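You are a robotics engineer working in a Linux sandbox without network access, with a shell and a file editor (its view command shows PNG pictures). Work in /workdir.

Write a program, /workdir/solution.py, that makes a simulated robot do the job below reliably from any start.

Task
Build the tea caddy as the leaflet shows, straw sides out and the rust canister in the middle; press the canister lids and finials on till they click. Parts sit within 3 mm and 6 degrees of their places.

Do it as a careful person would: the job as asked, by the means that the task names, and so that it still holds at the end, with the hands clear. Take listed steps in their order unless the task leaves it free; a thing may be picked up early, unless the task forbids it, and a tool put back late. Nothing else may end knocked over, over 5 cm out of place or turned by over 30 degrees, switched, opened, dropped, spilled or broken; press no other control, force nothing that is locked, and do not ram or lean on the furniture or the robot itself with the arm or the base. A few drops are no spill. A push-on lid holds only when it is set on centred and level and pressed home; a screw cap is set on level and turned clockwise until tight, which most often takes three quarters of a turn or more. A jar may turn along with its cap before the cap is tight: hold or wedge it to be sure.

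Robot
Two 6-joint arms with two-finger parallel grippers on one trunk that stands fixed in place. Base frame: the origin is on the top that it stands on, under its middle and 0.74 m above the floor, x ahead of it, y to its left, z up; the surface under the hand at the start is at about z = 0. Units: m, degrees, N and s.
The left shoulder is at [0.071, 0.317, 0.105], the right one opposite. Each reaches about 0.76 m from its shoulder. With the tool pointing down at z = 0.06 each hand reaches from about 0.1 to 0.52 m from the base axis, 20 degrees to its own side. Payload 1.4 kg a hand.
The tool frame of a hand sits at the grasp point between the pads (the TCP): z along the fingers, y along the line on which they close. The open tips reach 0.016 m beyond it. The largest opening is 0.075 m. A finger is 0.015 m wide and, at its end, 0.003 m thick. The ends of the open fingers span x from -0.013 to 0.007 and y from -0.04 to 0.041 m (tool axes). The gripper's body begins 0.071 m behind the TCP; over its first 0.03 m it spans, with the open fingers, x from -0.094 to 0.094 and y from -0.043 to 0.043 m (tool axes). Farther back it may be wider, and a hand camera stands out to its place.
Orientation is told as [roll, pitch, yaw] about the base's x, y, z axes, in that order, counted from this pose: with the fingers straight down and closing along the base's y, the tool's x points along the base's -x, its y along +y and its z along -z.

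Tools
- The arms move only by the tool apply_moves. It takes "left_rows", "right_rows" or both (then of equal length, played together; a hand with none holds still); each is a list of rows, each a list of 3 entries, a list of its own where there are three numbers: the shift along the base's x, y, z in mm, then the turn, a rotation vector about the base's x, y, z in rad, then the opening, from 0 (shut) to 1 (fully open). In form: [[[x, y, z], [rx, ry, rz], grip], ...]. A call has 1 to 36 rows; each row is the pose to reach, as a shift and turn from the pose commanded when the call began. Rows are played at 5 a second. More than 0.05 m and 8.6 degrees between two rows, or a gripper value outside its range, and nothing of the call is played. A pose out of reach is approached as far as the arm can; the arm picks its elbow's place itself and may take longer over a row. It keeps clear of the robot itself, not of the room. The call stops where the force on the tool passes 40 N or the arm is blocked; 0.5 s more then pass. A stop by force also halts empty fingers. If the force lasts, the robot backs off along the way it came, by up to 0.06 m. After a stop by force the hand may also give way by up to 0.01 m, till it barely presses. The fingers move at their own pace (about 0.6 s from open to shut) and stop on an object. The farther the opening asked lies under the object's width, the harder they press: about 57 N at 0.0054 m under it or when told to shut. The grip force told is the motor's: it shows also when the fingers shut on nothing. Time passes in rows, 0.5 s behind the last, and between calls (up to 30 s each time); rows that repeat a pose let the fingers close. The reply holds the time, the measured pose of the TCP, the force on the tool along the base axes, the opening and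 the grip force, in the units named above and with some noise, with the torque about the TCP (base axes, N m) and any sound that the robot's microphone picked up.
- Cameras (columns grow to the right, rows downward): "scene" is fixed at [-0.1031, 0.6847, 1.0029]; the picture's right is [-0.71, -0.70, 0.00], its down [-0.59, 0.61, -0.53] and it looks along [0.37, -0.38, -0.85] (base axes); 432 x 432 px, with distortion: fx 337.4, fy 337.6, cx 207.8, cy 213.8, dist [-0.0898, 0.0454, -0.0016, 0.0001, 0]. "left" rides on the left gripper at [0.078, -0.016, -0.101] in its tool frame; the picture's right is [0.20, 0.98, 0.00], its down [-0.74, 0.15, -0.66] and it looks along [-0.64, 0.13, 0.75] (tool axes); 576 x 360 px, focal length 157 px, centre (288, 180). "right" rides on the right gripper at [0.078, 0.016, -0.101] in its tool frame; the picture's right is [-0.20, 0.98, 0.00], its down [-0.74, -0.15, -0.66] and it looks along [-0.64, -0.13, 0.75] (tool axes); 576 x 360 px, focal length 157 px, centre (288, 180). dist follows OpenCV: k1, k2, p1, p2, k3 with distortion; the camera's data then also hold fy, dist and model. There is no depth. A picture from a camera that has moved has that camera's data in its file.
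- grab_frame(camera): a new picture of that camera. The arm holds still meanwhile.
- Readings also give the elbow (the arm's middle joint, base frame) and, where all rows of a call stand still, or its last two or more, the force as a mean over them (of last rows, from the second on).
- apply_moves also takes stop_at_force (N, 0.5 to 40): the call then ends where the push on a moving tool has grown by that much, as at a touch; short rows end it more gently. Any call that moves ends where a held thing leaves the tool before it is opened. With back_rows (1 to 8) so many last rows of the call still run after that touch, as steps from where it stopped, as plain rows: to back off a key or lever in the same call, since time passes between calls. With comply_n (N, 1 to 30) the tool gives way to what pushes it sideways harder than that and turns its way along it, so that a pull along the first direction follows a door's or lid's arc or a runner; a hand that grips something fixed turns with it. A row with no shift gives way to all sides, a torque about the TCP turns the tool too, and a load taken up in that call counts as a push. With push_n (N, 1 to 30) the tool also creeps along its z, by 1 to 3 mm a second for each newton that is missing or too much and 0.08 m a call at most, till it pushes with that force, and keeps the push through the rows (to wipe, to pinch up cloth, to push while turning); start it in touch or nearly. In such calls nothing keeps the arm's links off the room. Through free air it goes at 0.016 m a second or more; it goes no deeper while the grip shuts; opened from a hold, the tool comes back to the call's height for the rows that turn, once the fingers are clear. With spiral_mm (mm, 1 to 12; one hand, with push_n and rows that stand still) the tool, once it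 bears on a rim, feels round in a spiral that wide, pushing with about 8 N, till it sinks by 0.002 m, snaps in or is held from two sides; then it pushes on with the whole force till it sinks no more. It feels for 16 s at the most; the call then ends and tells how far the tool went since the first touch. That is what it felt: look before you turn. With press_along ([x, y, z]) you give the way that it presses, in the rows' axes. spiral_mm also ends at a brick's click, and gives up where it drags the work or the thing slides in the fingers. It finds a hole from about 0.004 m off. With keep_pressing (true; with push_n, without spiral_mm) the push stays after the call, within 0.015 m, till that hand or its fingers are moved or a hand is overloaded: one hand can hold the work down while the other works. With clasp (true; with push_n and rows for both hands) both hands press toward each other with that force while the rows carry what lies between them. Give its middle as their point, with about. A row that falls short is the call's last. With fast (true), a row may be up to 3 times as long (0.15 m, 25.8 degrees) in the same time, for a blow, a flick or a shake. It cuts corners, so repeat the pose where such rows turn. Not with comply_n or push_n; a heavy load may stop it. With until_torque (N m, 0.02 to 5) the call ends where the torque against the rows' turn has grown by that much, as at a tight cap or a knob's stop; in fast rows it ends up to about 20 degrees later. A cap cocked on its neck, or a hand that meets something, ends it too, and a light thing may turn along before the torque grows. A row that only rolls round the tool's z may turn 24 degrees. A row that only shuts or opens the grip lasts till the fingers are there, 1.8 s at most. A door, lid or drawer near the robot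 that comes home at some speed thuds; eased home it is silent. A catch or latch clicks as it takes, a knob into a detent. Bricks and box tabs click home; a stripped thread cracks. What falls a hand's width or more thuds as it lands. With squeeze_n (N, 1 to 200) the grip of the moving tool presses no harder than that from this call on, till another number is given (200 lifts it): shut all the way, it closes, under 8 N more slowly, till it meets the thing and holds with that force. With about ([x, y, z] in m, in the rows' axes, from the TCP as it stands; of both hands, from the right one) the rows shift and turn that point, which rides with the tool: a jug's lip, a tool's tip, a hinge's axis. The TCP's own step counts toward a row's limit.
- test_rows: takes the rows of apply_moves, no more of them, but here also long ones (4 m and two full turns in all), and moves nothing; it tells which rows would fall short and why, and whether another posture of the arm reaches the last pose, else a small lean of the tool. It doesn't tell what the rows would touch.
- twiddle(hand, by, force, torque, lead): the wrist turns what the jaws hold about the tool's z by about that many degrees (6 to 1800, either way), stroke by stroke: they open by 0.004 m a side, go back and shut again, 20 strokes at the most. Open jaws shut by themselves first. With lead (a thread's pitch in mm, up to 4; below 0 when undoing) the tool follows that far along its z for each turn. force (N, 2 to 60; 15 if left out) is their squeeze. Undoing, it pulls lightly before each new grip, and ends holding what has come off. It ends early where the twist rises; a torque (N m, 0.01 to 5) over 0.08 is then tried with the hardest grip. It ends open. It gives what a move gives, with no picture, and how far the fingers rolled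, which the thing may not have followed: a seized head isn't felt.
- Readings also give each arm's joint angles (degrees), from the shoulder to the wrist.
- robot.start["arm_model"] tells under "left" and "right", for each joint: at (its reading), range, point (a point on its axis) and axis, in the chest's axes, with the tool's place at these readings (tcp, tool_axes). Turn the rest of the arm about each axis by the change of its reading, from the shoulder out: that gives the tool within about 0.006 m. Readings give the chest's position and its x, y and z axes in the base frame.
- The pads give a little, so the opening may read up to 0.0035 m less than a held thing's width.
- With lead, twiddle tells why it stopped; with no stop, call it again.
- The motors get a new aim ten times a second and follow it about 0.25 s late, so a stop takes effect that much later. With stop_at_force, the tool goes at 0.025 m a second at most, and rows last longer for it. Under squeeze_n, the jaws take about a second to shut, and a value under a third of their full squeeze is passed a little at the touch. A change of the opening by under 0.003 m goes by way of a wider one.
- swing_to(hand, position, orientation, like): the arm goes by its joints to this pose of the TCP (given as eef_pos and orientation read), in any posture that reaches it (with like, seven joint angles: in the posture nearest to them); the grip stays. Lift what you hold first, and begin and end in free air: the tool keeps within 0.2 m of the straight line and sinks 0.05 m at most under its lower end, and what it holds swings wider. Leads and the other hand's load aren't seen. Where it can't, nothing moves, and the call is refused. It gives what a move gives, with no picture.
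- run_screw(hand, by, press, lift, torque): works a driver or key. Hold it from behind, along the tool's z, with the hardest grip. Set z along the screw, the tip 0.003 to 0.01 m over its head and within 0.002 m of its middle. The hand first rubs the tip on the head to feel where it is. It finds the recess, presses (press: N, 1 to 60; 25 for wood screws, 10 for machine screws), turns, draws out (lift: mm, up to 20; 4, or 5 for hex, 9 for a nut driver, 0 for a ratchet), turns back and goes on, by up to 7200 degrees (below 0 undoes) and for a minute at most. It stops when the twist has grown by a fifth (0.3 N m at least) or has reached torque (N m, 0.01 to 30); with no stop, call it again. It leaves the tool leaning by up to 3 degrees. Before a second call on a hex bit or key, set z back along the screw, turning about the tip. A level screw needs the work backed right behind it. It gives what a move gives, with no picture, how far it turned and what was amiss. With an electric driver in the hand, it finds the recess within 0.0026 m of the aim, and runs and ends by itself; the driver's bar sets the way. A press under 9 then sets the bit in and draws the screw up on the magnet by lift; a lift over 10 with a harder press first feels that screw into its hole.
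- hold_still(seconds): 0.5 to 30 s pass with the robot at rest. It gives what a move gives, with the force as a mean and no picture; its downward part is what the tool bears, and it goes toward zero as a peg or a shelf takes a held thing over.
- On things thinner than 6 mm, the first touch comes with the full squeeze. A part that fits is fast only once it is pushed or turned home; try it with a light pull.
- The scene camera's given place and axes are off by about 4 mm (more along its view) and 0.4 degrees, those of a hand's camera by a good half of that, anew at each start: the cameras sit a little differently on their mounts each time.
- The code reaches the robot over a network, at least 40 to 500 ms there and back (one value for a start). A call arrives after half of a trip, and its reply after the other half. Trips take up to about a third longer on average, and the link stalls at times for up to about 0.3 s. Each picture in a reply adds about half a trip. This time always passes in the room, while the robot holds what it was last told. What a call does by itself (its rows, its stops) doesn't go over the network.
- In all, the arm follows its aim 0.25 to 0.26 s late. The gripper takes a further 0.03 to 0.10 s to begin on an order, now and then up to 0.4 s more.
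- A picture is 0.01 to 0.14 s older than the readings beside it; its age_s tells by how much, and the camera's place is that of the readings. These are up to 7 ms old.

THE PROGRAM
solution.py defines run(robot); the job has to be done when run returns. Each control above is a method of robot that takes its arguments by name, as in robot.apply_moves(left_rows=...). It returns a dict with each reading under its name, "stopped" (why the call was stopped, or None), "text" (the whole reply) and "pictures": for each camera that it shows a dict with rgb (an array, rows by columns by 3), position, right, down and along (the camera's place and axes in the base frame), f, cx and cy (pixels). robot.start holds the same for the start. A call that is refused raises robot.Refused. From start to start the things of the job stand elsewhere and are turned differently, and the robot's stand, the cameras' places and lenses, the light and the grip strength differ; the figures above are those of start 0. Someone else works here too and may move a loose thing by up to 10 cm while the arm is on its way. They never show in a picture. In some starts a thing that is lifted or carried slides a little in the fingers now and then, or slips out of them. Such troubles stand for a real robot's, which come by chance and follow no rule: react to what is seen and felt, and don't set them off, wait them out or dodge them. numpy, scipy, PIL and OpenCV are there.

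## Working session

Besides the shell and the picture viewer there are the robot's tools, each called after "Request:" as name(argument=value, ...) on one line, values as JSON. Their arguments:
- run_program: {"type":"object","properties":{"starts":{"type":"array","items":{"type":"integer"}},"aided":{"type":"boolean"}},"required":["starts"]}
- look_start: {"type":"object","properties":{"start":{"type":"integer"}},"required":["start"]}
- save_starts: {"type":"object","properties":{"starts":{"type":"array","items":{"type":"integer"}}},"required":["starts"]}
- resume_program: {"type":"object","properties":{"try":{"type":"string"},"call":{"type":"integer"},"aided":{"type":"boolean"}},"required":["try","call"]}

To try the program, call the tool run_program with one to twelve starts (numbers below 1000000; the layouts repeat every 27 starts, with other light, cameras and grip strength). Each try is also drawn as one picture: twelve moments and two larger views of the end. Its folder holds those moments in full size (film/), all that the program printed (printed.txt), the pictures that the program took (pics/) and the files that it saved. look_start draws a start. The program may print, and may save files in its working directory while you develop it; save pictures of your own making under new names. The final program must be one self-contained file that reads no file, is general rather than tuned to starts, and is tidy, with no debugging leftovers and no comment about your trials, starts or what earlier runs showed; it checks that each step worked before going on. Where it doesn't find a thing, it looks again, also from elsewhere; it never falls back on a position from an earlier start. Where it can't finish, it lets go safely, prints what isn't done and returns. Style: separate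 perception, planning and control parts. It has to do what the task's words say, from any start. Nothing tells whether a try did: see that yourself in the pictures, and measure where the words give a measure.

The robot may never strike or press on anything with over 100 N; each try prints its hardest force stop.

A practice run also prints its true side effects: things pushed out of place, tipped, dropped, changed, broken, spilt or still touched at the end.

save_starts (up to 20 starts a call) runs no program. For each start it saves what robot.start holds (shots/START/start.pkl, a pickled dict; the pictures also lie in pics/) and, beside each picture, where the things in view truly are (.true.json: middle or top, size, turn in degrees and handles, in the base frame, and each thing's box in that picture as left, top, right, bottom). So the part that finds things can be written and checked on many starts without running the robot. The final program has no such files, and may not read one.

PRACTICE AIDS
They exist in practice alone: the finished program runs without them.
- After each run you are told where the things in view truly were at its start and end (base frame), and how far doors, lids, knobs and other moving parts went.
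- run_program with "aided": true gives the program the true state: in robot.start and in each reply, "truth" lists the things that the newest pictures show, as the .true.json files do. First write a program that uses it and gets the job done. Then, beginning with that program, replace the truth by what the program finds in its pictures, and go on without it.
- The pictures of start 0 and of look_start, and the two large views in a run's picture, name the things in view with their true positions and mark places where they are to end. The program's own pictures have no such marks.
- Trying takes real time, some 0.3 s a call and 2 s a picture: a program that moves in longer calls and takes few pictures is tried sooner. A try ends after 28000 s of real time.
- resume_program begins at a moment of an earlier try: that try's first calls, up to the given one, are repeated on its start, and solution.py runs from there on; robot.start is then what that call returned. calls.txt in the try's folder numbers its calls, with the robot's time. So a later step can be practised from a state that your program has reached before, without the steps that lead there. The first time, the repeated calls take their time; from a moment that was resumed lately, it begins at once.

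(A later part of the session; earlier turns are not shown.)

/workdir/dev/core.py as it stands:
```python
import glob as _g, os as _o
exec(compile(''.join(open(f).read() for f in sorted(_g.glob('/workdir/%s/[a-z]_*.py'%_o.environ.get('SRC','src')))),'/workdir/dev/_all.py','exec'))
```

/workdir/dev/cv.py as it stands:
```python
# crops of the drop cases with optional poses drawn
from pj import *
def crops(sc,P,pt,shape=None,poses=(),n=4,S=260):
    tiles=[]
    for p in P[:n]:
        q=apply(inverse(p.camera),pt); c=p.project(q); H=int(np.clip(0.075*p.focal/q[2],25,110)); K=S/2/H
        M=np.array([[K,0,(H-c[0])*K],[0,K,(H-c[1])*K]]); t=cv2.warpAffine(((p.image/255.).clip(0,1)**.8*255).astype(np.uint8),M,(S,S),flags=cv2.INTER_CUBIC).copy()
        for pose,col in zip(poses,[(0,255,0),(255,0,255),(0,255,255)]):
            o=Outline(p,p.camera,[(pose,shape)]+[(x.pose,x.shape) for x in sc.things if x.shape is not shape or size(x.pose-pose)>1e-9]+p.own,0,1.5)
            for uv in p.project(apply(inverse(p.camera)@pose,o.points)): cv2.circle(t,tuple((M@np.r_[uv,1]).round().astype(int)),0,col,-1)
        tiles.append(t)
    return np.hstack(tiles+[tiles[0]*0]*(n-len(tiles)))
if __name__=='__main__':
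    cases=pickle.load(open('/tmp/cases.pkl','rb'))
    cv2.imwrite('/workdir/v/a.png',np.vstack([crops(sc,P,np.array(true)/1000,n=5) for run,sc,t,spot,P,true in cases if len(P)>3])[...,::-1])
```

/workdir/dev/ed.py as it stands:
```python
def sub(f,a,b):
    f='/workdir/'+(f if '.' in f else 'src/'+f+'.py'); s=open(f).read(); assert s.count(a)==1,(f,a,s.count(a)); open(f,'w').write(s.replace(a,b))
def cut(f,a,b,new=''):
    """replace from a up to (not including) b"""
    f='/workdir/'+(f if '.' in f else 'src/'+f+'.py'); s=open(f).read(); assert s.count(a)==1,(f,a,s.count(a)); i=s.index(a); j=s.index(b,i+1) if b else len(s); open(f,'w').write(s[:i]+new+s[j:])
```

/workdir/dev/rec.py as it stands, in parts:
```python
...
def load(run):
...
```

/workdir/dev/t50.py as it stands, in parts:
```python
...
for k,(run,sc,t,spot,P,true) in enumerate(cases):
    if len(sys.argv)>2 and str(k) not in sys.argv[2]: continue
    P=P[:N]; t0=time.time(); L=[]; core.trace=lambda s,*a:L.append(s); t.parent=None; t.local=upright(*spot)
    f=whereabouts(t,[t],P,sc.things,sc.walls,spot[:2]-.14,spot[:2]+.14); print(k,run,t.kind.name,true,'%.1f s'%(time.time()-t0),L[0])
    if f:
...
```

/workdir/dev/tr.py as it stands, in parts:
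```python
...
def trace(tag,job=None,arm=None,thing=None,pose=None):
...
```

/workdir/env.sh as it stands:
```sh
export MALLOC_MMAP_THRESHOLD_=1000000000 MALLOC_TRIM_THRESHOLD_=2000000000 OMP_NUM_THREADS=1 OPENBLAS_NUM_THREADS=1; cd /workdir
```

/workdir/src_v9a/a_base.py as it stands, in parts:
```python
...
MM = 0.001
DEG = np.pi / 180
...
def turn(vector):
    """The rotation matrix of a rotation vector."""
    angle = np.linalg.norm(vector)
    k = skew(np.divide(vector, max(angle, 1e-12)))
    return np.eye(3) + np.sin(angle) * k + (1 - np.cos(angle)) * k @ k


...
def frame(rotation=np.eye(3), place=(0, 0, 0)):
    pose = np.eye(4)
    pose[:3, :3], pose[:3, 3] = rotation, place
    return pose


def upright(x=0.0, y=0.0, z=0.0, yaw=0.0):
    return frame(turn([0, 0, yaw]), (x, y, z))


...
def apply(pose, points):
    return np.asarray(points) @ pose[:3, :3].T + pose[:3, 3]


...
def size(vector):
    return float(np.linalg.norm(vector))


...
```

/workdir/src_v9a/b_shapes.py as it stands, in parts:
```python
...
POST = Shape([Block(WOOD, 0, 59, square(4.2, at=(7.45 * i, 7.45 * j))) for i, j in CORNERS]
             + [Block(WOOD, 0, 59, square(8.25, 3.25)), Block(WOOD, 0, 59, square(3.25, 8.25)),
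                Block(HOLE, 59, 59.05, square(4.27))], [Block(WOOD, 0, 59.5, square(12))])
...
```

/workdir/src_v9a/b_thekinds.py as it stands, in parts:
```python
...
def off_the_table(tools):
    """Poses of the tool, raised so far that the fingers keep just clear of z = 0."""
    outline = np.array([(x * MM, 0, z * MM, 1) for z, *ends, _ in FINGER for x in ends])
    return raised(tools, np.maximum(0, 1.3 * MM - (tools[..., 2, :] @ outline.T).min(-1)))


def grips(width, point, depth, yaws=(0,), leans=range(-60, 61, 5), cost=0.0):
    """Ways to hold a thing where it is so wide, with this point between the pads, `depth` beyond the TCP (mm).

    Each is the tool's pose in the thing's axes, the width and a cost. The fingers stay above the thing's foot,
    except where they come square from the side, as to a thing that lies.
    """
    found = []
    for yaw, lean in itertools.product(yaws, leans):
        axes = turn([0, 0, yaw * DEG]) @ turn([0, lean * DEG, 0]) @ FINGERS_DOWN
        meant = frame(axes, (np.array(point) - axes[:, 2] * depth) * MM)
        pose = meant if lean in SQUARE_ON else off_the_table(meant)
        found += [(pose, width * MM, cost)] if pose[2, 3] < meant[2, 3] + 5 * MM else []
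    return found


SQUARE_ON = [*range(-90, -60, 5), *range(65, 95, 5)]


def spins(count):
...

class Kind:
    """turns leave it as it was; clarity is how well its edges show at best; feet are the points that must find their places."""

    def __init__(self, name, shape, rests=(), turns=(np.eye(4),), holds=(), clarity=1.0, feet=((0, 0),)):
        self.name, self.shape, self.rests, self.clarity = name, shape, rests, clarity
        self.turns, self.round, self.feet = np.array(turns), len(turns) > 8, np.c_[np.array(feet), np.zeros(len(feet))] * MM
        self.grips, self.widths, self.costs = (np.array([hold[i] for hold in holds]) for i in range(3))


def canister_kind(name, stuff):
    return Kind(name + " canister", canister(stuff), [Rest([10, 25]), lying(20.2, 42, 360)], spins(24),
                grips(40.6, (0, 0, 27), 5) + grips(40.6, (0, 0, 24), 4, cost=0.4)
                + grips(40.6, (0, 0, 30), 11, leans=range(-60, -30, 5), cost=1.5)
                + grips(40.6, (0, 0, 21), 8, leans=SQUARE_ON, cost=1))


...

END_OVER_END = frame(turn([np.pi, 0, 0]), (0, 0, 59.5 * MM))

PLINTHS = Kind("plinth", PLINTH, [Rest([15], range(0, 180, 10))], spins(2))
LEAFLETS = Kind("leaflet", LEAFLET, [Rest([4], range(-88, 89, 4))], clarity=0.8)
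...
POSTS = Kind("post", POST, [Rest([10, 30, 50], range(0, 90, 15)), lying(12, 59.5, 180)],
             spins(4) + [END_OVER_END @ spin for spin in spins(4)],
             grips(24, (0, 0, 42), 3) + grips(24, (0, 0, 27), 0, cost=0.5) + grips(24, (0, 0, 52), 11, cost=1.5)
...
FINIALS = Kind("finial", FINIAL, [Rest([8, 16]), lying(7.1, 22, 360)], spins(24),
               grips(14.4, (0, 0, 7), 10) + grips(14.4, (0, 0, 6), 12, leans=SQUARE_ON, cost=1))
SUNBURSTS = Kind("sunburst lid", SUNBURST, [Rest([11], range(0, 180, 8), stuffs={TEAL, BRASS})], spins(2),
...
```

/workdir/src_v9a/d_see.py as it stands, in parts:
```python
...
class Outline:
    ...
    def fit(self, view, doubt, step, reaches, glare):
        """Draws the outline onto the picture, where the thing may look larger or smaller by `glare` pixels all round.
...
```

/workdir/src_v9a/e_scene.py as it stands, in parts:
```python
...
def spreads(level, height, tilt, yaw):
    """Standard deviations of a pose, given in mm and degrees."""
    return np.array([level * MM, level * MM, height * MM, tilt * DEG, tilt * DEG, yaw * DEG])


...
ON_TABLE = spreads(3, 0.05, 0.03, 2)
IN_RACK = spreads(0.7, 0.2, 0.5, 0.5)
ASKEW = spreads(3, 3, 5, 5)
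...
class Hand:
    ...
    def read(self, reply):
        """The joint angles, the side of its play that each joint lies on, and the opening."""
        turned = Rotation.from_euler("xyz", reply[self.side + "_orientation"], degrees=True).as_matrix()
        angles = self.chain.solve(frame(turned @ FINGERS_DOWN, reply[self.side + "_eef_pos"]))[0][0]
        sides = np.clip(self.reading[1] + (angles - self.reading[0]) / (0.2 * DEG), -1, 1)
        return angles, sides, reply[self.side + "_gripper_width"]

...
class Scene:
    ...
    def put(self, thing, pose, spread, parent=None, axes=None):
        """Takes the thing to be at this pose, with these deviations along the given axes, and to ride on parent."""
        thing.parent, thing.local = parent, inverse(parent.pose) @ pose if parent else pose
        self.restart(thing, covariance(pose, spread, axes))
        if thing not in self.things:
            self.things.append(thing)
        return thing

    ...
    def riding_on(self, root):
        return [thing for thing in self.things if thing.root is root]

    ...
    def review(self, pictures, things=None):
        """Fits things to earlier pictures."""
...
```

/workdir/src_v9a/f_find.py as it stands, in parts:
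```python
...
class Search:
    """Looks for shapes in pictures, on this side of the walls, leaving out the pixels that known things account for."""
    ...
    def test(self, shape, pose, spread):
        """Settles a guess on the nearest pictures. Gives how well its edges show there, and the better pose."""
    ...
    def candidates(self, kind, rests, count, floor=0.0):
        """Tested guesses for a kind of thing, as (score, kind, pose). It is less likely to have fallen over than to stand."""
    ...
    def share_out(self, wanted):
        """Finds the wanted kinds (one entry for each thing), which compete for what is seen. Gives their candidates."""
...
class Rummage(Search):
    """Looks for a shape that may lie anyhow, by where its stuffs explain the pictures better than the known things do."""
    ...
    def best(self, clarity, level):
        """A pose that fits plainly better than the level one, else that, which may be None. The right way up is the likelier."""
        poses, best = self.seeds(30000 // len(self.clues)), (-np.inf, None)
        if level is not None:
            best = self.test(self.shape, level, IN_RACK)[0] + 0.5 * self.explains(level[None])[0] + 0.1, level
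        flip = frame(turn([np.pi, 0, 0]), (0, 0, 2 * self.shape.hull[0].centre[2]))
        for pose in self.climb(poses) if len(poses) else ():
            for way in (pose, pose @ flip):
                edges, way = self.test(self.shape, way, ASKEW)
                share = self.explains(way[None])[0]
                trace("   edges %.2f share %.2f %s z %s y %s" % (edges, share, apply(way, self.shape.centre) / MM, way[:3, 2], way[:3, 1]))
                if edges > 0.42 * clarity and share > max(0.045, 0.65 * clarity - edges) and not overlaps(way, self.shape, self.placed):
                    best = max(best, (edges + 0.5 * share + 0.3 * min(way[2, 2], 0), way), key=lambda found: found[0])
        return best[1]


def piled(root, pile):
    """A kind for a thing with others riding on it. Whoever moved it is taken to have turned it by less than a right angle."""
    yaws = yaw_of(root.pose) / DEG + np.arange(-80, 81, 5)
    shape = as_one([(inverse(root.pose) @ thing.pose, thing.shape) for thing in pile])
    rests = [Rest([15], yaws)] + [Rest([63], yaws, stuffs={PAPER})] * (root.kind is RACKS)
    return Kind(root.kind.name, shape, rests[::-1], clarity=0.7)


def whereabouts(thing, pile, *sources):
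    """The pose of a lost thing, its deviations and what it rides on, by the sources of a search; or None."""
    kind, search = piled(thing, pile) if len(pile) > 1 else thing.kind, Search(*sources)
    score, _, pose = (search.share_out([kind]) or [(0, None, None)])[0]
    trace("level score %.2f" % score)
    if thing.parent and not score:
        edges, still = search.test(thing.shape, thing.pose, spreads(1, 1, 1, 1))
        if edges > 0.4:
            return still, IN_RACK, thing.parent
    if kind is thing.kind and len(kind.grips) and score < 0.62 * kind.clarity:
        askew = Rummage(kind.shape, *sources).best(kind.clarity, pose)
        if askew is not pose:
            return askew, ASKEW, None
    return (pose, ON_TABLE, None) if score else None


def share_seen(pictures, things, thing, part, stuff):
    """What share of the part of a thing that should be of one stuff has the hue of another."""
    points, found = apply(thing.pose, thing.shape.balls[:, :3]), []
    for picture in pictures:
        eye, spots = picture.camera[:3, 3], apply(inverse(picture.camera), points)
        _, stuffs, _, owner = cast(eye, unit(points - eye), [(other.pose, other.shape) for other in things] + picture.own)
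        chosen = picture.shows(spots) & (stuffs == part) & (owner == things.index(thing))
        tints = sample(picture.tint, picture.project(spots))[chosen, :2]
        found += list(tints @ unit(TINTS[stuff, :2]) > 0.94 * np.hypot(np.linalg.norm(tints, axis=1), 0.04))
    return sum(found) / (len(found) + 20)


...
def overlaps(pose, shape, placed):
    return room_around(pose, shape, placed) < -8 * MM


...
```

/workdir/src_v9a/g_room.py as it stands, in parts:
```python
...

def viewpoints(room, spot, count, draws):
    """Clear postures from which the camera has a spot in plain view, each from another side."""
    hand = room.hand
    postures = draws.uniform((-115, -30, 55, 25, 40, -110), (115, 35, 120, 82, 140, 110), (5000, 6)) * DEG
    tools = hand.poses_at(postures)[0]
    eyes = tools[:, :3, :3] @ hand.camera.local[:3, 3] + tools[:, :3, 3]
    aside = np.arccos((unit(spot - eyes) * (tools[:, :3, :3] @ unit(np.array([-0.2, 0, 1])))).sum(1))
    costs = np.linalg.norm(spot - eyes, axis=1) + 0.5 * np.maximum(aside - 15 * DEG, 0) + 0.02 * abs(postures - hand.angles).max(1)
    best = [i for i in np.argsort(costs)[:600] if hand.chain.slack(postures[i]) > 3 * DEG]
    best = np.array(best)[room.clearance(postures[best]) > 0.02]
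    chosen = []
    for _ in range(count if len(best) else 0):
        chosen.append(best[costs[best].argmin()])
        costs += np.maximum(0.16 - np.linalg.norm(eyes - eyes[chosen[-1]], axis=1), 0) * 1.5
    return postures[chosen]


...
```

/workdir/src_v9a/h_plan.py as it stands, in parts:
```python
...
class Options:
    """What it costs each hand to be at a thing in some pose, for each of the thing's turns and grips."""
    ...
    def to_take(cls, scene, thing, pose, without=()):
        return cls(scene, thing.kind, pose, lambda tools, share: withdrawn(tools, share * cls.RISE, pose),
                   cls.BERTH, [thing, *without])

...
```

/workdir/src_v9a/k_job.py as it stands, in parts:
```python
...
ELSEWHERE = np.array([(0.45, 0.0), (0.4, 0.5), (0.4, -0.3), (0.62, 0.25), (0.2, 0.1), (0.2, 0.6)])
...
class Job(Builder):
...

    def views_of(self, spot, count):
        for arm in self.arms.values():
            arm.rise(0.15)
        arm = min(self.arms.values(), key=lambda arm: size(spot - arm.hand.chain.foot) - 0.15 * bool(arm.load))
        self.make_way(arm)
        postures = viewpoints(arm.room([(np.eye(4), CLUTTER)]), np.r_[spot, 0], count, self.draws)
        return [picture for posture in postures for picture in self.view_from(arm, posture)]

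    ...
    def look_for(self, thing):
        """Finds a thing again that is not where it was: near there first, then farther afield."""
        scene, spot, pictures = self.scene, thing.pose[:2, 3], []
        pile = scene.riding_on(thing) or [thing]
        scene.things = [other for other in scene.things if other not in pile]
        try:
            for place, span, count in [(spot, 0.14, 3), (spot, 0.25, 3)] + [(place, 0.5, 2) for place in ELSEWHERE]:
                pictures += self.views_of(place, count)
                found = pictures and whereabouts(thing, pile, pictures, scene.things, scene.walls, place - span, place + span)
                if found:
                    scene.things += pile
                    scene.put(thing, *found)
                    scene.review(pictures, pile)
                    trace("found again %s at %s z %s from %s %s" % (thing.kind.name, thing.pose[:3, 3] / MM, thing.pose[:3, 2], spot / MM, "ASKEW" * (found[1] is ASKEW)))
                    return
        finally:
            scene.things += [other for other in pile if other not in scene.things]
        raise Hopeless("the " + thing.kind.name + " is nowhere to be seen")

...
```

```bash
. /workdir/env.sh; cat src/e_scene.py; cat src/b_shapes.py
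```

```text
# =============================================================================
# Perception: where everything is, as one Kalman filter over the things and the arms' errors
# =============================================================================

def spreads(level, height, tilt, yaw):
    """Standard deviations of a pose, given in mm and degrees."""
    return np.array([level * MM, level * MM, height * MM, tilt * DEG, tilt * DEG, yaw * DEG])


def in_grip(forward, across, downward, pivoting, twisting):
    """Standard deviations of a held thing's pose in its hand's `hanging` axes; it pivots about the line between the pads."""
    return np.array([forward * MM, across * MM, downward * MM, twisting * DEG, pivoting * DEG, twisting * DEG])


ON_TABLE = spreads(3, 0.05, 0.03, 2)
IN_RACK = spreads(0.7, 0.2, 0.5, 0.5)
ASKEW = spreads(3, 3, 5, 5)


class Thing:
    """A shape with a place: on the table, on another thing or in a hand."""

    def __init__(self, kind=None, local=np.eye(4), parent=None):
        self.kind, self.shape, self.local, self.parent = kind, kind and kind.shape, local, parent
        self.slot, self.seen, self.showing, self.quality, self.surprise, self.width = None, None, 0, 0.0, 0.0, 0.0

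    @property
    def pose(self):
        return self.parent.pose @ self.local if self.parent else self.local

    @property
    def held(self):
        return isinstance(self.parent, Hand)

    @property
    def lies(self):
        return abs(self.pose[2, 2]) < 0.5

    @property
    def edge_on(self):
        """Whether a held thing is so thin that its hand's camera sees too little of it to tell how it has slid."""
        return self.width < 0.006

    @property
    def root(self):
        """The thing at the bottom of the pile that this one is part of."""
        return self.parent.root if isinstance(self.parent, Thing) else self

    def sway(self, count):
        """How the filter's errors move this thing, told about the origin."""
        slopes = self.parent.sway(count) if self.parent else np.zeros((6, count))
        if self.slot:
            slopes[:, self.slot] += in_axes(self.pose)
        return slopes

    def correct(self, step):
        self.local = self.local @ stepped(step)


class Hand:
    """Where a hand truly is: its reading, put right for the joints' offsets, sag and play and for the base's lean."""
    OFFSET, SAG, PLAY, BASE, STRAY = (slice(6 * i, 6 * i + 6) for i in range(5))
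    MASSES = 1.3, 1.0, 0.45, 0.4, 0.7
    STRAY_SPREAD = spreads(0.6, 0.6, 0.13, 0.15)

    def __init__(self, start, side):
        self.side, self.chain, self.slot, self.grey = side, Chain(start, side), None, None
        self.values, self.refused, self.probe = np.zeros(30), [], None
        self.values[self.SAG] = np.array([0, 0.04, 0.06, 0.27, 0.55, 0.3]) * DEG
        self.values[self.PLAY] = np.array([-0.1, 0, 0, 0, -0.02, -0.04]) * DEG
        self.spread = np.r_[np.array([1, 1.2, 1.2, 2.5, 2.5, 2.5]) * DEG, np.array([0.01, 0.03, 0.06, 0.15, 0.3, 0.4]) * DEG,
                            np.full(6, 0.05 * DEG), spreads(4, 3, 0.8, 0.3), self.STRAY_SPREAD]
        self.reading, self.gripper = (self.chain.rest, np.zeros(6), OPEN), Thing(parent=self)
        self.take(self.read(start))
        shot = start["pictures"][side]
        lens = frame(Rotation.from_matrix(np.transpose([shot["right"], shot["down"], shot["along"]])).as_matrix(),
                     shot["position"])
        self.camera = Thing(None, inverse(self.told) @ lens, self)
        self.nominal, self.grey = (self.values.copy(), self.camera.local), Picture(shot, self).grey

    def forget(self):
        """Goes back to the robot's own model."""
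        self.values, self.camera.local = self.nominal[0].copy(), self.nominal[1]
        self.correct(0)

    def read(self, reply):
        """The joint angles, the side of its play that each joint lies on, and the opening."""
        turned = Rotation.from_euler("xyz", reply[self.side + "_orientation"], degrees=True).as_matrix()
        angles = self.chain.solve(frame(turned @ FINGERS_DOWN, reply[self.side + "_eef_pos"]))[0][0]
        sides = np.clip(self.reading[1] + (angles - self.reading[0]) / (0.2 * DEG), -1, 1)
        return angles, sides, reply[self.side + "_gripper_width"]

    def take(self, reading):
        self.reading = reading
        self.angles, self.sides, self.width = reading
        self.gripper.shape = gripper(self.width / MM)
        self.told, self.load = self.chain.forward(self.angles)[0][0], self.loads(self.angles)[0]
        self.correct(0)

    def loads(self, angles):
        """The torque of gravity on each joint."""
        tools, points, axes = self.chain.forward(angles)
        centres = np.concatenate([(points[:, 1:5] + points[:, 2:6]) / 2, (tools @ (0.008, 0, -0.09, 1))[:, None, :3]], 1)
        moments = np.cross(centres[:, None] - points[:, :, None], np.outer(self.MASSES, (0, 0, -9.8)))
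        return (np.einsum("njmk,njk->njm", moments, axes) * np.triu(np.ones((6, 5)), -1)).sum(2)

    def bias(self, load):
        return self.values[self.OFFSET] + self.values[self.SAG] * load + self.values[self.PLAY] * self.sides

    def angles_for(self, poses):
        """The readings at which the hand truly has these poses, and how far they keep from the joints' ends."""
        poses = np.reshape(poses, (-1, 4, 4)).copy()
        poses[:, :3, :3] = turn(-self.values[self.STRAY][3:]) @ poses[:, :3, :3]
        poses[:, :3, 3] -= self.values[self.STRAY][:3]
        angles, margin = self.chain.solve(inverse(self.base) @ poses)
        angles = angles - self.bias(self.loads(angles))
        return angles, np.minimum(margin, self.chain.slack(angles))

    def poses_at(self, angles):
        """The true poses of the tool and places of the joints at these readings."""
        angles = np.atleast_2d(angles)
        tools, points, _ = self.chain.forward(angles + self.bias(self.loads(angles)))
        tools = self.base @ tools
        tools[:, :3, 3] += self.values[self.STRAY][:3]
        return tools, apply(self.base, points)

    def correct(self, step):
        self.values = self.values + step
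        self.base = nudged(upright(*self.chain.foot), self.values[self.BASE]) @ upright(*-self.chain.foot)
        tool, points, axes = (a[0] for a in self.chain.forward(self.angles + self.bias(self.load)))
        self.pose = nudged(self.base @ tool, self.values[self.STRAY])
        points, axes = apply(self.base, points), axes @ self.base[:3, :3].T
        screws = np.vstack([np.cross(points, axes).T, axes.T])
        self.slopes = np.hstack([screws, screws * self.load, screws * self.sides,
                                 pivot(np.r_[self.chain.foot, 0]), pivot(self.pose[:3, 3])])

    @property
    def hanging(self):
        """Axes between the pads, with y along their line and z as near to downward as may be."""
        across = self.pose[:3, 1]
        forward = unit(np.cross(across, (0, 0, -1)))
        return frame(np.transpose([forward, across, np.cross(forward, across)]), apply(self.pose, (0, 0, 0.006)))

    def sway(self, count):
        slopes = np.zeros((6, count))
        slopes[:, self.slot] = self.slopes
        return slopes


def agreement(things):
    """How much of these things the last picture showed where it was expected, less how much it did not."""
    return sum(thing.showing * (1 if thing.seen else -1) for thing in things if thing.seen is not None)


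class Scene:
    def __init__(self, start):
        self.doubt, self.members, self.things, self.walls, self.stands = np.zeros((0, 0)), [], [], [], []
        self.hands = {side: Hand(start, side) for side in ("left", "right")}
        self.trunk = [(np.eye(4), MAST)] + [(upright(*hand.chain.foot), FOOT) for hand in self.hands.values()]
        self.distrust_hands()

    def distrust_hands(self):
        for hand in self.hands.values():
            self.restart(hand, np.diag(hand.spread ** 2))
            self.restart(hand.camera, np.diag(spreads(2, 2, 0.3, 0.3) ** 2))

    def restart(self, member, doubt):
        """Forgets what is known of a member's error, and gives it this covariance."""
        if member.slot is None:
            member.slot = slice(len(self.doubt), len(self.doubt) + len(doubt))
            self.doubt = np.pad(self.doubt, (0, len(doubt)))
            self.members.append(member)
        self.doubt[member.slot], self.doubt[:, member.slot] = 0, 0
        self.doubt[member.slot, member.slot] = doubt

    def put(self, thing, pose, spread, parent=None, axes=None):
        """Takes the thing to be at this pose, with these deviations along the given axes, and to ride on parent."""
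        thing.parent, thing.local = parent, inverse(parent.pose) @ pose if parent else pose
        self.restart(thing, covariance(pose, spread, axes))
        if thing not in self.things:
            self.things.append(thing)
        return thing

    def loosen(self, thing, spread, axes=None):
        """Allows for a thing having shifted, or a hand having strayed, by about this much."""
        slot = slice(thing.slot.stop - 6, thing.slot.stop)
        self.doubt[slot, slot] += covariance(thing.pose, spread, axes)

    def follow(self, hand, reading):
        """Takes a hand's new reading. The error that its model leaves fades as the joints turn."""
        moved = size(reading[0] - hand.angles)
        kept = np.exp(-(moved + min(20 * moved, 0.03)) / 0.5)
        stray = np.arange(len(self.doubt))[hand.slot][hand.STRAY]
        self.doubt[stray] *= kept
        self.doubt[:, stray] *= kept
        self.doubt[stray, stray] += (1 - kept ** 2) * hand.STRAY_SPREAD ** 2
        hand.values[hand.STRAY] *= kept
        hand.take(reading)

    def riding_on(self, root):
        return [thing for thing in self.things if thing.root is root]

    def missed(self, root):
        """Whether most of what the last picture should have shown of a pile was not there."""
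        return agreement(self.riding_on(root)) < 0

    def gone(self, picture, root):
        """Whether a pile was missed, and bare table or nothing like it shows in its place."""
        pile, bodies = self.riding_on(root), self.bodies(picture)
        covered = np.isin(picture.owners([(b.pose, b.shape) for b in bodies], 3), [bodies.index(thing) for thing in pile])
        bare = np.linalg.norm(picture.tint[::3, ::3, :2], axis=-1)[covered] < 0.1
        trace("bare %.3f best %.2f" % (bare.mean(), max(thing.quality for thing in pile if thing.seen is not None)))
        return bare.sum() > 0.04 * len(bare) or all(thing.quality < 0.2 for thing in pile if thing.seen is not None)

    def bodies(self, picture):
        return self.things + [picture.hand.gripper]

    def outline(self, picture, thing):
        bodies = self.bodies(picture)
        return Outline(picture, picture.hand.camera.pose, [(b.pose, b.shape) for b in bodies], bodies.index(thing))

    def observe(self, picture, things=None):
        """Fits things to a picture, the largest first, and notes in each thing's `seen` whether it was there."""
        self.follow(picture.hand, picture.reading)
        lens = inverse(picture.hand.camera.pose)
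        spots = {thing: apply(lens @ thing.pose, thing.shape.centre) for thing in things or self.things
                 if thing.kind is not LEAFLETS}
        for thing in sorted(spots, key=lambda t: -t.shape.radius / size(spots[t])):
            large = thing.shape.radius / size(spots[thing]) * picture.focal
            thing.seen = self.fit(picture, thing) if large > 4 and picture.shows(spots[thing], -large) else None
        picture.agreement = agreement(spots)
        self.locate(picture)

    def review(self, pictures, things=None):
        """Fits things to earlier pictures."""
        readings = {hand: hand.reading for hand in self.hands.values()}
        for picture in pictures:
            if things is None:
                self.observe(picture, [picture.hand.gripper])
            self.observe(picture, things)
        for picture in pictures:
            self.locate(picture)
        for hand, reading in readings.items():
            self.follow(hand, reading)

    def locate(self, picture):
        """Notes in a picture where its camera and its own gripper were."""
        self.follow(picture.hand, picture.reading)
        picture.camera = picture.hand.camera.pose
        picture.own = [(body.pose, body.shape) for body in self.bodies(picture) if body.parent is picture.hand]

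    def retry(self, picture, thing, loose, spread, axes=None):
        """Fits a thing that was missed once more, supposing that `loose` has shifted. Only a plainly better fit counts."""
        doubt, quality = self.doubt.copy(), thing.quality
        self.loosen(loose, spread, axes)
        if self.fit(picture, thing, max(0.5 * thing.kind.clarity, quality + 0.12)):
            thing.seen = True
        else:
            self.doubt, thing.quality = doubt, quality
        return thing.seen

    def fit(self, picture, thing, least=0.38):
        """Whether the thing is about where it is thought to be; None if too little of it is in view."""
        camera, count = picture.hand.camera, len(self.doubt)
        outline, view = self.outline(picture, thing), inverse(camera.pose) @ thing.pose
        thing.showing = outline.bold.sum()
        if thing.showing < 8:
            return None
        slopes = np.linalg.solve(in_axes(thing.pose), thing.sway(count) - camera.sway(count))
        linked = self.doubt @ slopes.T
        doubt = slopes @ linked + 1e-12 * np.eye(6)
        step, blur = np.zeros(6), outline.blur(view, doubt)
        if blur > 2.5:
            step = grope([(outline, view)], doubt, blur)[0]
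            bodies, shift = self.bodies(picture), thing.pose @ stepped(step) @ inverse(thing.pose)
            placed = [(shift @ body.pose if body is thing or not (body.held or thing.held) else body.pose, body.shape)
                      for body in bodies]
            outline = Outline(picture, camera.pose, placed, bodies.index(thing))
            if outline.bold.sum() < 8:
                return None
        reaches = np.minimum((4, 3, 2, 1.5), max(1.5, 1 + 2.5 * blur))
        step, information, share = outline.fit(view, doubt, step, reaches, 1.0 if thing.held else 0.2)
        pull, contrast = np.linalg.solve(doubt, step), outline.contrast((view @ stepped(step))[None], 2)[0]
        thing.quality, thing.surprise = (share + contrast) / 2, step @ pull
        thing.last = dict(share=share, contrast=contrast, chi=step @ pull, blur=blur, n=int(outline.bold.sum()))
        if share < 0.45 or thing.quality < least or thing.surprise > 40 or (blur > 2.5 and contrast < 0.3):
            return False
        self.doubt -= linked @ np.linalg.solve(information @ doubt + np.eye(6), information @ linked.T)
        self.doubt = (self.doubt + self.doubt.T) / 2
        errors = linked @ pull
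        for member in self.members:
            member.correct(errors[member.slot])
        return True


# =============================================================================
# Shapes of the things, in mm, each standing on z = 0
# =============================================================================

TABLE, DARK, WOOD, HOLE, BRASS, TEAL, RUST, GOLD, PALE, BOARD, PAPER, BACK = range(12)
TINTS = np.array([(0, 0, 0), (0, 0, -.25), (.48, -.08, -.08), (.58, -.2, -.36), (.63, .24, -.13), (-.43, .34, -.1),
                  (.65, -.19, -.15), (.57, .26, -.07), (.31, 0, .04), (.56, .1, -.12), (.08, .02, .14), (.43, .04, -.07)])
CORNERS = [(1, 1), (-1, 1), (-1, -1), (1, -1)]


def square(x, y=None, at=(0, 0)):
    """A rectangle by its half widths."""
    return at[0] - x, at[0] + x, at[1] - (y or x), at[1] + (y or x)


RODS = [(80 * i, 50 * j) for i, j in CORNERS]
RINGS = [(-47, 0), (0, 0), (47, 0)]

PLINTH = Shape([Block(WOOD, 0, 16, square(99.4, 69.6))]
               + [Block(BRASS, 16, 74, square(3.6, at=rod)) for rod in RODS]
               + [Round(BRASS, 74, 92.5, 2.9, at=rod) for rod in RODS]
               + [Round(BRASS, 16, 20.6, 23.4, at=ring, bore=21) for ring in RINGS],
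               [Block(WOOD, 0, 16, square(100, 70)), Block(BRASS, 16, 20.6, square(70.5, 23.5))]
               + [Round(BRASS, 16, 96, 5, 4, at=rod) for rod in RODS])


def canister(stuff):
    return Shape([Round(BRASS, 0, 3, 20.15), Round(stuff, 3, 35.2, 20.15, bore=18),
                  Round(BRASS, 35.2, 42.3, 19.3, 18.3, bore=17.5), Round(BRASS, 3, 35.3, 19.3, bore=17.5, traced=False)], [Round(stuff, 0, 42.5, 20.4)])


def panel(half):
    """A panel with its straw side towards -y."""
    return Shape([Block(PALE, 0, 58.5, square(half - 0.6, 2.27)),
                  Block(TEAL, 0, 58.5, square(half - 0.6, 0.03, (0, -2.27)), traced=False),
                  Block(BACK, 0, 58.5, square(half - 0.6, 0.03, (0, 2.27)), traced=False)],
                 [Block(PALE, 0, 59, square(half, 2.5))])


CAP = Shape([Round(BRASS, 0, 9.3, 20.85), Round(BRASS, 9.3, 12, 20.85, 8, traced=False)], [Round(BRASS, 0, 12, 21.3)])
POST = Shape([Block(WOOD, 0, 59, square(4.2, at=(7.45 * i, 7.45 * j))) for i, j in CORNERS]
             + [Block(WOOD, 0, 59, square(8.25, 3.25)), Block(WOOD, 0, 59, square(3.25, 8.25)),
                Block(HOLE, 59, 59.05, square(4.27))], [Block(WOOD, 0, 59.5, square(12))])
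COLLAR_BARS = [(-93.75, 93.75, 38.25, 63.85), (-93.75, 93.75, -63.85, -38.25),
               (68.2, 93.75, -38.25, 38.25), (-93.75, -68.2, -38.25, 38.25)]
COLLAR = Shape([Block(WOOD, 0, 9.2, bar) for bar in COLLAR_BARS]
               + [Block(HOLE, 9.2, 9.25, square(3.9, at=rod)) for rod in RODS],
               [Block(WOOD, 0, 10, bar) for bar in COLLAR_BARS])
FINIAL = Shape([Round(BRASS, 0, 11.8, 7.05), Round(BRASS, 11.8, 16.5, 5, traced=False), Round(BRASS, 16.5, 21.8, 6.5, 1.9)],
               [Round(BRASS, 0, 23, 7.3)])
SUNBURST = Shape([Block(DARK, 0, 7, square(67, 37.5)), Block(DARK, 7, 11.4, square(70.2, 43.7)),
                  Block(TEAL, 11.4, 11.45, square(70.2, 43.7), traced=False),
                  Round(BRASS, 11.4, 18.8, 6, 9.5, traced=False), Round(BRASS, 18.8, 28.8, 9.55)],
                 [Block(TEAL, 0, 11.5, square(70.5, 44)), Round(BRASS, 11.5, 31, 9.8)])
RACK = Shape([Block(BOARD, 0, 16.2, square(34.9, 76))])
LEAFLET = Shape([Block(PAPER, 0, 270, (0, 2, -210, 210), (125.5, 127.5, -210, 210))],
                [Block(PAPER, 0, 280, (-6, 190, -218, 218), (120, 140, -218, 218))])

OPEN = 0.075


# A finger's cross-sections in the tool's axes: z, back x, front x, thickness.
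FINGER = [(-62, -85, 9, 24), (-50, -50, 9, 20.2), (-4.5, -20.4, 6.8, 4.6), (12, -7.8, 6.2, 3.5), (16, -2.6, 5.3, 2.2)]


def gripper(width, sections=FINGER):
    """A gripper opened to this width (mm), as its own camera sees it."""
    fingers = [Block(DARK, a[0], b[0], *((s[1], s[2], *sorted((way * width / 2, way * (width / 2 + s[3])))) for s in (a, b)),
                     traced=a[0] > -55) for a, b in zip(sections, sections[1:]) for way in (1, -1)]
    return Shape(fingers + [Block(DARK, -92, -62, (-90, 0, -45, 45), traced=False),
                            Block(DARK, -80, -62, (-90, 6, -width / 2 - 26, width / 2 + 26), traced=False),
                            Round(DARK, -200, -90, 32, at=(-44, 0), traced=False)])


MAST = Shape([Round(DARK, 0, 75, 58), Round(DARK, 75, 800, 40, at=(-12, 0))])
FOOT = Shape([Round(DARK, 0, 150, 44), Block(DARK, 0, 12, (-50, 40, -102, 102))])
OTHER_HAND = Shape([Block(DARK, -140, 25, (-115, 120, -82, 82)), Round(DARK, -290, -140, 75, at=(-44, 0))])
LINK = Shape([Round(DARK, -55, 55, 65)])
WALL = Shape([Block(DARK, 0, 900, (0, 100, -1000, 1000))])
CLUTTER = Shape([Block(DARK, 0, 100, (-200, 900, -600, 1000))])
```

```bash
. /workdir/env.sh; cd dev; cat > /tmp/e1.py <<'EOF'
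from ed import *
sub('f_find','''        flip = frame(turn([np.pi, 0, 0]), (0, 0, 2 * self.shape.hull[0].centre[2]))
''','')
sub('f_find','for way in (pose, pose @ flip):','for way in (pose, pose @ end_over_end(self.shape)):')
cut('f_find','def whereabouts(','def share_seen','''def either_way(kind, pose, *sources):
    """The score and pose of a round thing found about here: standing, or lying one way round or the other."""
    spot, span = apply(pose, kind.shape.centre)[:2], kind.shape.radius + 0.025
    search = Search(*sources, spot - span, spot + span)
    ways = [pose] + [way for _, _, way in search.candidates(kind, kind.rests, 1) if not overlaps(way, kind.shape, search.placed)]
    ways += [way @ end_over_end(kind.shape) for way in ways if way[2, 2] < 0.5]
    fits = [search.test(kind.shape, way, spreads(3, 0.5, 0.3, 8)) for way in ways]
    trace("either way " + " ".join("%.2f%s" % (score, "SL"[way[2, 2] < 0.5 and 1 or 0]) for score, way in fits))
    return max(fits, key=lambda fit: fit[0] + 0.02 * fit[1][2, 2])


def whereabouts(thing, pile, place, span, *sources):
    """The pose of a lost thing near a place, its deviations and what it rides on, by the sources of a search; or None."""
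    kind, search = piled(thing, pile) if len(pile) > 1 else thing.kind, Search(*sources, place - span, place + span)
    score, _, pose = (search.share_out([kind]) or [(0, None, None)])[0]
    trace("level score %.2f" % score)
    if thing.parent and not score:
        edges, still = search.test(thing.shape, thing.pose, spreads(1, 1, 1, 1))
        if edges > 0.4:
            return still, IN_RACK, thing.parent
    if score and kind.round and len(kind.rests) > 1:
        score, pose = either_way(kind, pose, *sources)
    if kind is thing.kind and len(kind.grips) and score < 0.62 * kind.clarity:
        askew = Rummage(kind.shape, *sources, place - span, place + span).best(kind.clarity, pose)
        if askew is not pose:
            return askew, ASKEW, None
    return (pose, ON_TABLE, None) if score else None


''')
sub('b_thekinds','pose = meant if lean in SQUARE_ON else off_the_table(meant)','pose = meant if abs(lean) > 60 else off_the_table(meant)')
sub('b_thekinds','''SQUARE_ON = [*range(-90, -60, 5), *range(65, 95, 5)]
''','''SQUARE_ON = [*range(-90, -60, 5), *range(65, 95, 5)]
SIDE_OR_FOOT = [*range(-140, -90, 10), *SQUARE_ON, *range(100, 150, 10)]
''')
sub('b_thekinds','grips(40.6, (0, 0, 21), 8, leans=SQUARE_ON, cost=1)','grips(40.6, (0, 0, 21), 8, leans=SIDE_OR_FOOT, cost=1)')
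sub('b_thekinds','grips(14.4, (0, 0, 6), 12, leans=SQUARE_ON, cost=1)','grips(14.4, (0, 0, 6), 12, leans=SIDE_OR_FOOT, cost=1)')
sub('b_thekinds','''END_OVER_END = frame(turn([np.pi, 0, 0]), (0, 0, 59.5 * MM))

''','')
sub('b_thekinds','END_OVER_END @ spin','end_over_end(POST) @ spin')
sub('b_thekinds','''class Kind:''','''def end_over_end(shape):
    return frame(turn([np.pi, 0, 0]), (0, 0, 2 * shape.hull[0].centre[2]))


class Kind:''')
sub('g_room','''def viewpoints(room, spot, count, draws):
    """Clear postures from which the camera has a spot in plain view, each from another side."""''','''def viewpoints(room, spot, count, distance, draws):
    """Clear postures from which the camera has a spot in plain view from about this far, each from another side."""''')
sub('g_room','''    costs = np.linalg.norm(spot - eyes, axis=1) + 0.5 * np.maximum(aside - 15 * DEG, 0) + 0.02 * abs(postures - hand.angles).max(1)
''','''    costs = abs(np.linalg.norm(spot - eyes, axis=1) - distance) + 0.5 * np.maximum(aside - 15 * DEG, 0)
    costs += 0.02 * abs(postures - hand.angles).max(1)
''')
sub('k_job','def views_of(self, spot, count):','def views_of(self, spot, count, distance=0.0):')
sub('k_job','np.r_[spot, 0], count, self.draws)','np.r_[spot, 0], count, distance, self.draws)')
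cut('k_job','''        """Finds a thing again that''','''                    scene.things += pile
''','''        """Finds a thing again that is not where it was: near there first, then farther afield. If it has toppled, looks closer."""
        scene, spot, pictures = self.scene, thing.pose[:2, 3], []
        pile = scene.riding_on(thing) or [thing]
        scene.things = [other for other in scene.things if other not in pile]
        try:
            for place, span, *views in [(spot, 0.14, 3), (spot, 0.25, 3, 0.33)] + [(place, 0.5, 2) for place in ELSEWHERE]:
                pictures += self.views_of(place, *views)
                found = pictures and whereabouts(thing, pile, place, span, pictures, scene.things, scene.walls)
                if found and found[0][2, 2] < 0.9:
                    place = apply(found[0], thing.shape.centre)[:2]
                    pictures += self.views_of(place, 2)
                    found = whereabouts(thing, pile, place, thing.shape.radius + 0.04, pictures, scene.things, scene.walls)
                if found:
''')
sub('dev/t50.py','f=whereabouts(t,[t],P,sc.things,sc.walls,spot[:2]-.14,spot[:2]+.14); print(k,run,t.kind.name,true,\'%.1f s\'%(time.time()-t0),L[0])','f=whereabouts(t,[t],spot[:2],.14,P,sc.things,sc.walls); print(k,run,t.kind.name,true,\'%.1f s\'%(time.time()-t0),[l for l in L if l[:3]!="   "][:2])')
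EOF
python - <<'EOF'
exec(open('/tmp/e1.py').read())
EOF
grep -n "floor" ../src/*.py | head -20; python -c "
from core import *
print(end_over_end(POST))"; time python t50.py 3
```

```text
../src/f_find.py:47:    def guesses(self, shape, rest, count, floor=0.0):
../src/f_find.py:51:        plans = [self.plan(images, floor + level, cell) for level in rest.levels]
../src/f_find.py:68:            found.append((float(best.max()), upright(*places[row, column], floor, rest.yaws[yaws[row, column]]) @ rest.pose))
../src/f_find.py:87:    def candidates(self, kind, rests, count, floor=0.0):
../src/f_find.py:92:            for _, guess in self.guesses(kind.shape, rest, count, floor):
[[ 1.0000000e+00  0.0000000e+00  0.0000000e+00  0.0000000e+00]
 [ 0.0000000e+00 -1.0000000e+00 -1.2246468e-16  0.0000000e+00]
 [ 0.0000000e+00  1.2246468e-16 -1.0000000e+00  5.9500000e-02]
 [ 0.0000000e+00  0.0000000e+00  0.0000000e+00  1.0000000e+00]]
0 035_start48 teal canister (192, 417, 20) 3.4 s ['level score 0.00']
1 035_start48 post (275, 427, 12) 0.6 s ['level score 0.78']
     [270.00 456.00  12.00] [-0.13  0.99 -0.00] [-0.99 -0.13  0.00] True 0.9223321793863508
    plan 12.2 s ('left', 'post', np.float64(9.6), np.float64(0.024), array([ 0.58,  0.00, -0.82]), array([200.00,   0.00,   0.00]))
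2 035_start48 short panel (330, 434, 12) 5.7 s ['level score 0.00']
    ASKEW [336.00 435.00  11.00] [ 0.89 -0.38  0.24] [-0.25  0.03  0.97] True 0.6956403485499938
    plan 15.2 s None
3 035_start57 teal canister (435, 687, 21) 0.7 s ['level score 0.73', 'either way 0.72S 0.72S 0.12L 0.09L']
     [435.00 688.00  22.00] [0.00 0.01 1.00] [ 0.05  1.00 -0.01] True 0.7888898178475539
    plan 0.9 s ('left', 'teal canister', np.float64(3.6), np.float64(0.040600000000000004), array([ 0.25, -0.01, -0.97]), array([343.03, 181.85,  17.77]))
4 035_start57 post (429, 262, 12) 0.9 s ['level score 0.81']
     [457.00 272.00  12.00] [0.94 0.33 0.00] [-0.33  0.94 -0.00] True 0.9400397516432699
    plan 18.7 s ('left', 'post', np.float64(12.6), np.float64(0.024), array([-0.09, -0.00, -1.00]), array([265.76,  85.13,  12.00]))
5 035_start57 short panel (301, 427, 30) 4.5 s ['level score 0.00']
    ASKEW [305.00 428.00  30.00] [-0.01 -0.02  1.00] [ 0.81 -0.59  0.00] True 0.8808209631931685
    plan 0.2 s ('left', 'short panel', np.float64(1.9), np.float64(0.005), array([-0.11, -0.00, -0.99]), array([343.40, 309.65,  18.15]))
6 035_start58 teal canister (419, 704, 21) 0.9 s ['level score 0.82', 'either way 0.83S 0.83S 0.08L 0.06L']
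     [419.00 705.00  22.00] [0.00 0.00 1.00] [ 0.08  1.00 -0.00] True 0.782832989315889
    plan 0.9 s ('left', 'teal canister', np.float64(3.6), np.float64(0.040600000000000004), array([-0.42, -0.00, -0.91]), array([348.60, 199.26,  17.79]))
7 035_start58 post (335, 331, 48) 3.6 s ['level score 0.00']
    ASKEW [338.00 330.00  48.00] [-0.01  0.07  1.00] [-1.00  0.01 -0.01] True 0.9028986974735911
    plan 4.4 s ('left', 'post', np.float64(7.9), np.float64(0.024), array([-0.18, -0.07, -0.98]), array([308.10, 329.93,  18.21]))
8 035_start60 teal canister (489, 577, 28) 4.4 s ['level score 0.00']
    ASKEW [495.00 571.00  27.00] [-0.44 -0.07  0.90] [-0.82 -0.37 -0.43] True 0.7381871114646443
    plan 0.8 s ('left', 'teal canister', np.float64(0.8), np.float64(0.040600000000000004), array([-0.35,  0.12, -0.93]), array([316.00, 162.07,  17.79]))
9 037_start2 rust canister (401, 591, 20) 3.3 s ['level score 0.00']
    ASKEW [400.00 590.00  19.00] [-0.97  0.22 -0.02] [-0.07 -0.42 -0.91] True 0.809018860876671
    plan 7.6 s ('left', 'rust canister', np.float64(8.7), np.float64(0.040600000000000004), array([-0.72,  0.09, -0.69]), array([220.00, 520.00,   0.00]))
10 037_start2 short panel (192, 374, 15) 4.1 s ['level score 0.00']
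    ASKEW [192.00 375.00  17.00] [-0.94  0.08 -0.32] [-0.33 -0.10  0.94] True 0.7995274258645759
    plan 17.6 s None
11 037_start2 finial (412, 256, 7) 0.7 s ['level score 0.69', 'either way 0.84L 0.60S 0.82L 0.83L 0.81L']
     [412.00 256.00   6.00] [ 0.75  0.66 -0.00] [-0.66  0.75  0.00] True 0.8122047020712004
    plan 12.0 s ('left', 'finial', np.float64(16.3), np.float64(0.014400000000000001), array([ 0.00,  0.00, -1.00]), array([240.00,  71.00,   7.10]))
12 037_start7 rust canister (338, 592, 21) 0.8 s ['level score 0.83', 'either way 0.84S 0.84S 0.11L 0.11L']
     [337.00 592.00  22.00] [-0.01  0.00  1.00] [ 0.02  1.00 -0.00] True 0.8583174668078783
    plan 0.8 s ('left', 'rust canister', np.float64(0.2), np.float64(0.040600000000000004), array([-0.01, -0.00, -1.00]), array([362.84, 227.14,  17.84]))
13 037_start7 short panel (316, 478, 13) 4.9 s ['level score 0.00']
14 037_start7 finial (537, 137, 7) 0.6 s ['level score 0.80', 'either way 0.81S 0.79S 0.95L 0.92L']
     [542.00 130.00   6.00] [ 0.91 -0.41  0.00] [ 0.41  0.91 -0.00] True 0.9994817611080244
    plan 0.7 s None
15 037_start7 finial (260, 199, 11) 0.6 s ['level score 1.00', 'either way 1.00S 1.00S 0.64L 0.59L']
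     [260.00 199.00  11.00] [ 0.00 -0.00  1.00] [-0.01  1.00  0.00] True 1.0
    plan 1.0 s ('left', 'finial', np.float64(2.9), np.float64(0.014400000000000001), array([ 0.09, -0.00, -1.00]), array([309.15, 149.55,  88.23]))
16 037_start11 rust canister (380, 640, 21) 0.8 s ['level score 0.69', 'either way 0.69S 0.69S 0.09L 0.08L']
     [380.00 640.00  21.00] [0.00 0.00 1.00] [-0.06  1.00 -0.00] True 0.7805284968795536
    plan 0.9 s ('left', 'rust canister', np.float64(0.6), np.float64(0.040600000000000004), array([ 0.09, -0.00, -1.00]), array([318.74, 267.61,  17.80]))
17 037_start22 rust canister (316, 371, 21) 1.4 s ['level score 0.66', 'either way 0.80L 0.09S 0.81L 0.75L 0.76L']
     [318.00 373.00  20.00] [ 0.93  0.36 -0.00] [-0.36  0.93 -0.00] True 0.8627535280687764
    plan 7.7 s ('left', 'rust canister', np.float64(19.3), np.float64(0.040600000000000004), array([-0.33,  0.26, -0.91]), array([160.00,  61.00,  20.20]))
18 037_start22 finial (369, 340, 7) 4.1 s ['level score 0.00']
19 037_start22 finial (463, 416, 7) 0.9 s ['level score 0.66', 'either way 0.81L 0.51S 0.81L 0.68L 0.68L']
     [464.00 415.00   7.00] [ 0.47 -0.88 -0.00] [ 0.88  0.47 -0.00] True 0.8658680461628654
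    plan 9.7 s ('left', 'finial', np.float64(16.8), np.float64(0.014400000000000001), array([ 0.00, -0.00, -1.00]), array([329.53, 105.50,   7.10]))
real	2m40.907s
user	2m40.205s
sys	0m0.700s
```

```bash
. /workdir/env.sh; cd dev; sed -i 's/if len(sys.argv)>2 and str(k) not in sys.argv\[2\]: continue/if len(sys.argv)>2 and str(k) not in sys.argv[2:]: continue/' t50.py; python t50.py 6 0 13 18 14; cat > t56.py <<'EOF'
from cv import *
import core
cases=pickle.load(open('/tmp/cases.pkl','rb')); np.set_printoptions(precision=2,floatmode='fixed')
run,sc,t,spot,P,true=cases[14]; P=P[:3]; t.parent=None; t.local=upright(*spot)
f=whereabouts(t,[t],spot[:2],.14,P,sc.things,sc.walls); sc.put(t,*f); sc.review(P,[t])
for h in sc.hands.values(): h.probe=lambda p,o:len(p); print(h.chain.foot)
o=Options.to_take(sc,t,t.pose); print(o.least,len(t.kind.grips), len(FINIALS.grips))
o=Options.to_take(sc,t,t.pose,sc.things); print(o.least)
for x in sc.things:
    if size(x.pose[:2,3]-t.pose[:2,3])<.15: print(x.kind.name,x.pose[:3,3]*1000)
EOF
python t56.py
```

```text
0 035_start48 teal canister (192, 417, 20) 2.1 s ['level score 0.68', 'either way 0.84L 0.00S 0.84L 0.70L 0.70L']
     [175.00 430.00  20.00] [-0.79  0.62 -0.01] [-0.62 -0.79 -0.01] True 0.8684546146500632
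    plan 7.8 s ('left', 'teal canister', np.float64(8.4), np.float64(0.040600000000000004), array([ 0.65, -0.01, -0.76]), array([260.00, 500.00,   0.00]))
13 037_start7 short panel (316, 478, 13) 8.8 s ['level score 0.00']
    ASKEW [328.00 475.00  13.00] [ 0.90 -0.20  0.39] [-0.38  0.06  0.92] None 0.6009493534855689
    plan 15.9 s ('left', 'short panel', np.float64(38.3), np.float64(0.059000000000000004), array([ 0.05, -0.39, -0.92]), array([234.45, 405.25,   2.50]))
14 037_start7 finial (537, 137, 7) 0.6 s ['level score 0.80', 'either way 0.81S 0.79S 0.95L 0.92L']
     [542.00 130.00   6.00] [ 0.91 -0.41  0.00] [ 0.41  0.91 -0.00] True 0.9994817611080244
    plan 0.7 s None
18 037_start22 finial (369, 340, 7) 0.9 s ['level score 0.64', 'either way 0.68S 0.69S 0.84L 0.67L']
     [371.00 335.00   7.00] [-0.26 -0.97 -0.00] [ 0.97 -0.26  0.00] True 0.8765016268969961
    plan 10.9 s ('left', 'finial', np.float64(16.0), np.float64(0.014400000000000001), array([-0.00, -0.00, -1.00]), array([245.50,  30.47,   7.10]))
[0.06 0.30]
[ 0.06 -0.30]
inf 44 44
1.0120852991136617
leaflet [587.80 222.15  -0.22]
post [408.91 144.39  17.78]
long panel [412.81 224.71  18.05]
finial [531.28 134.84   6.17]
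```

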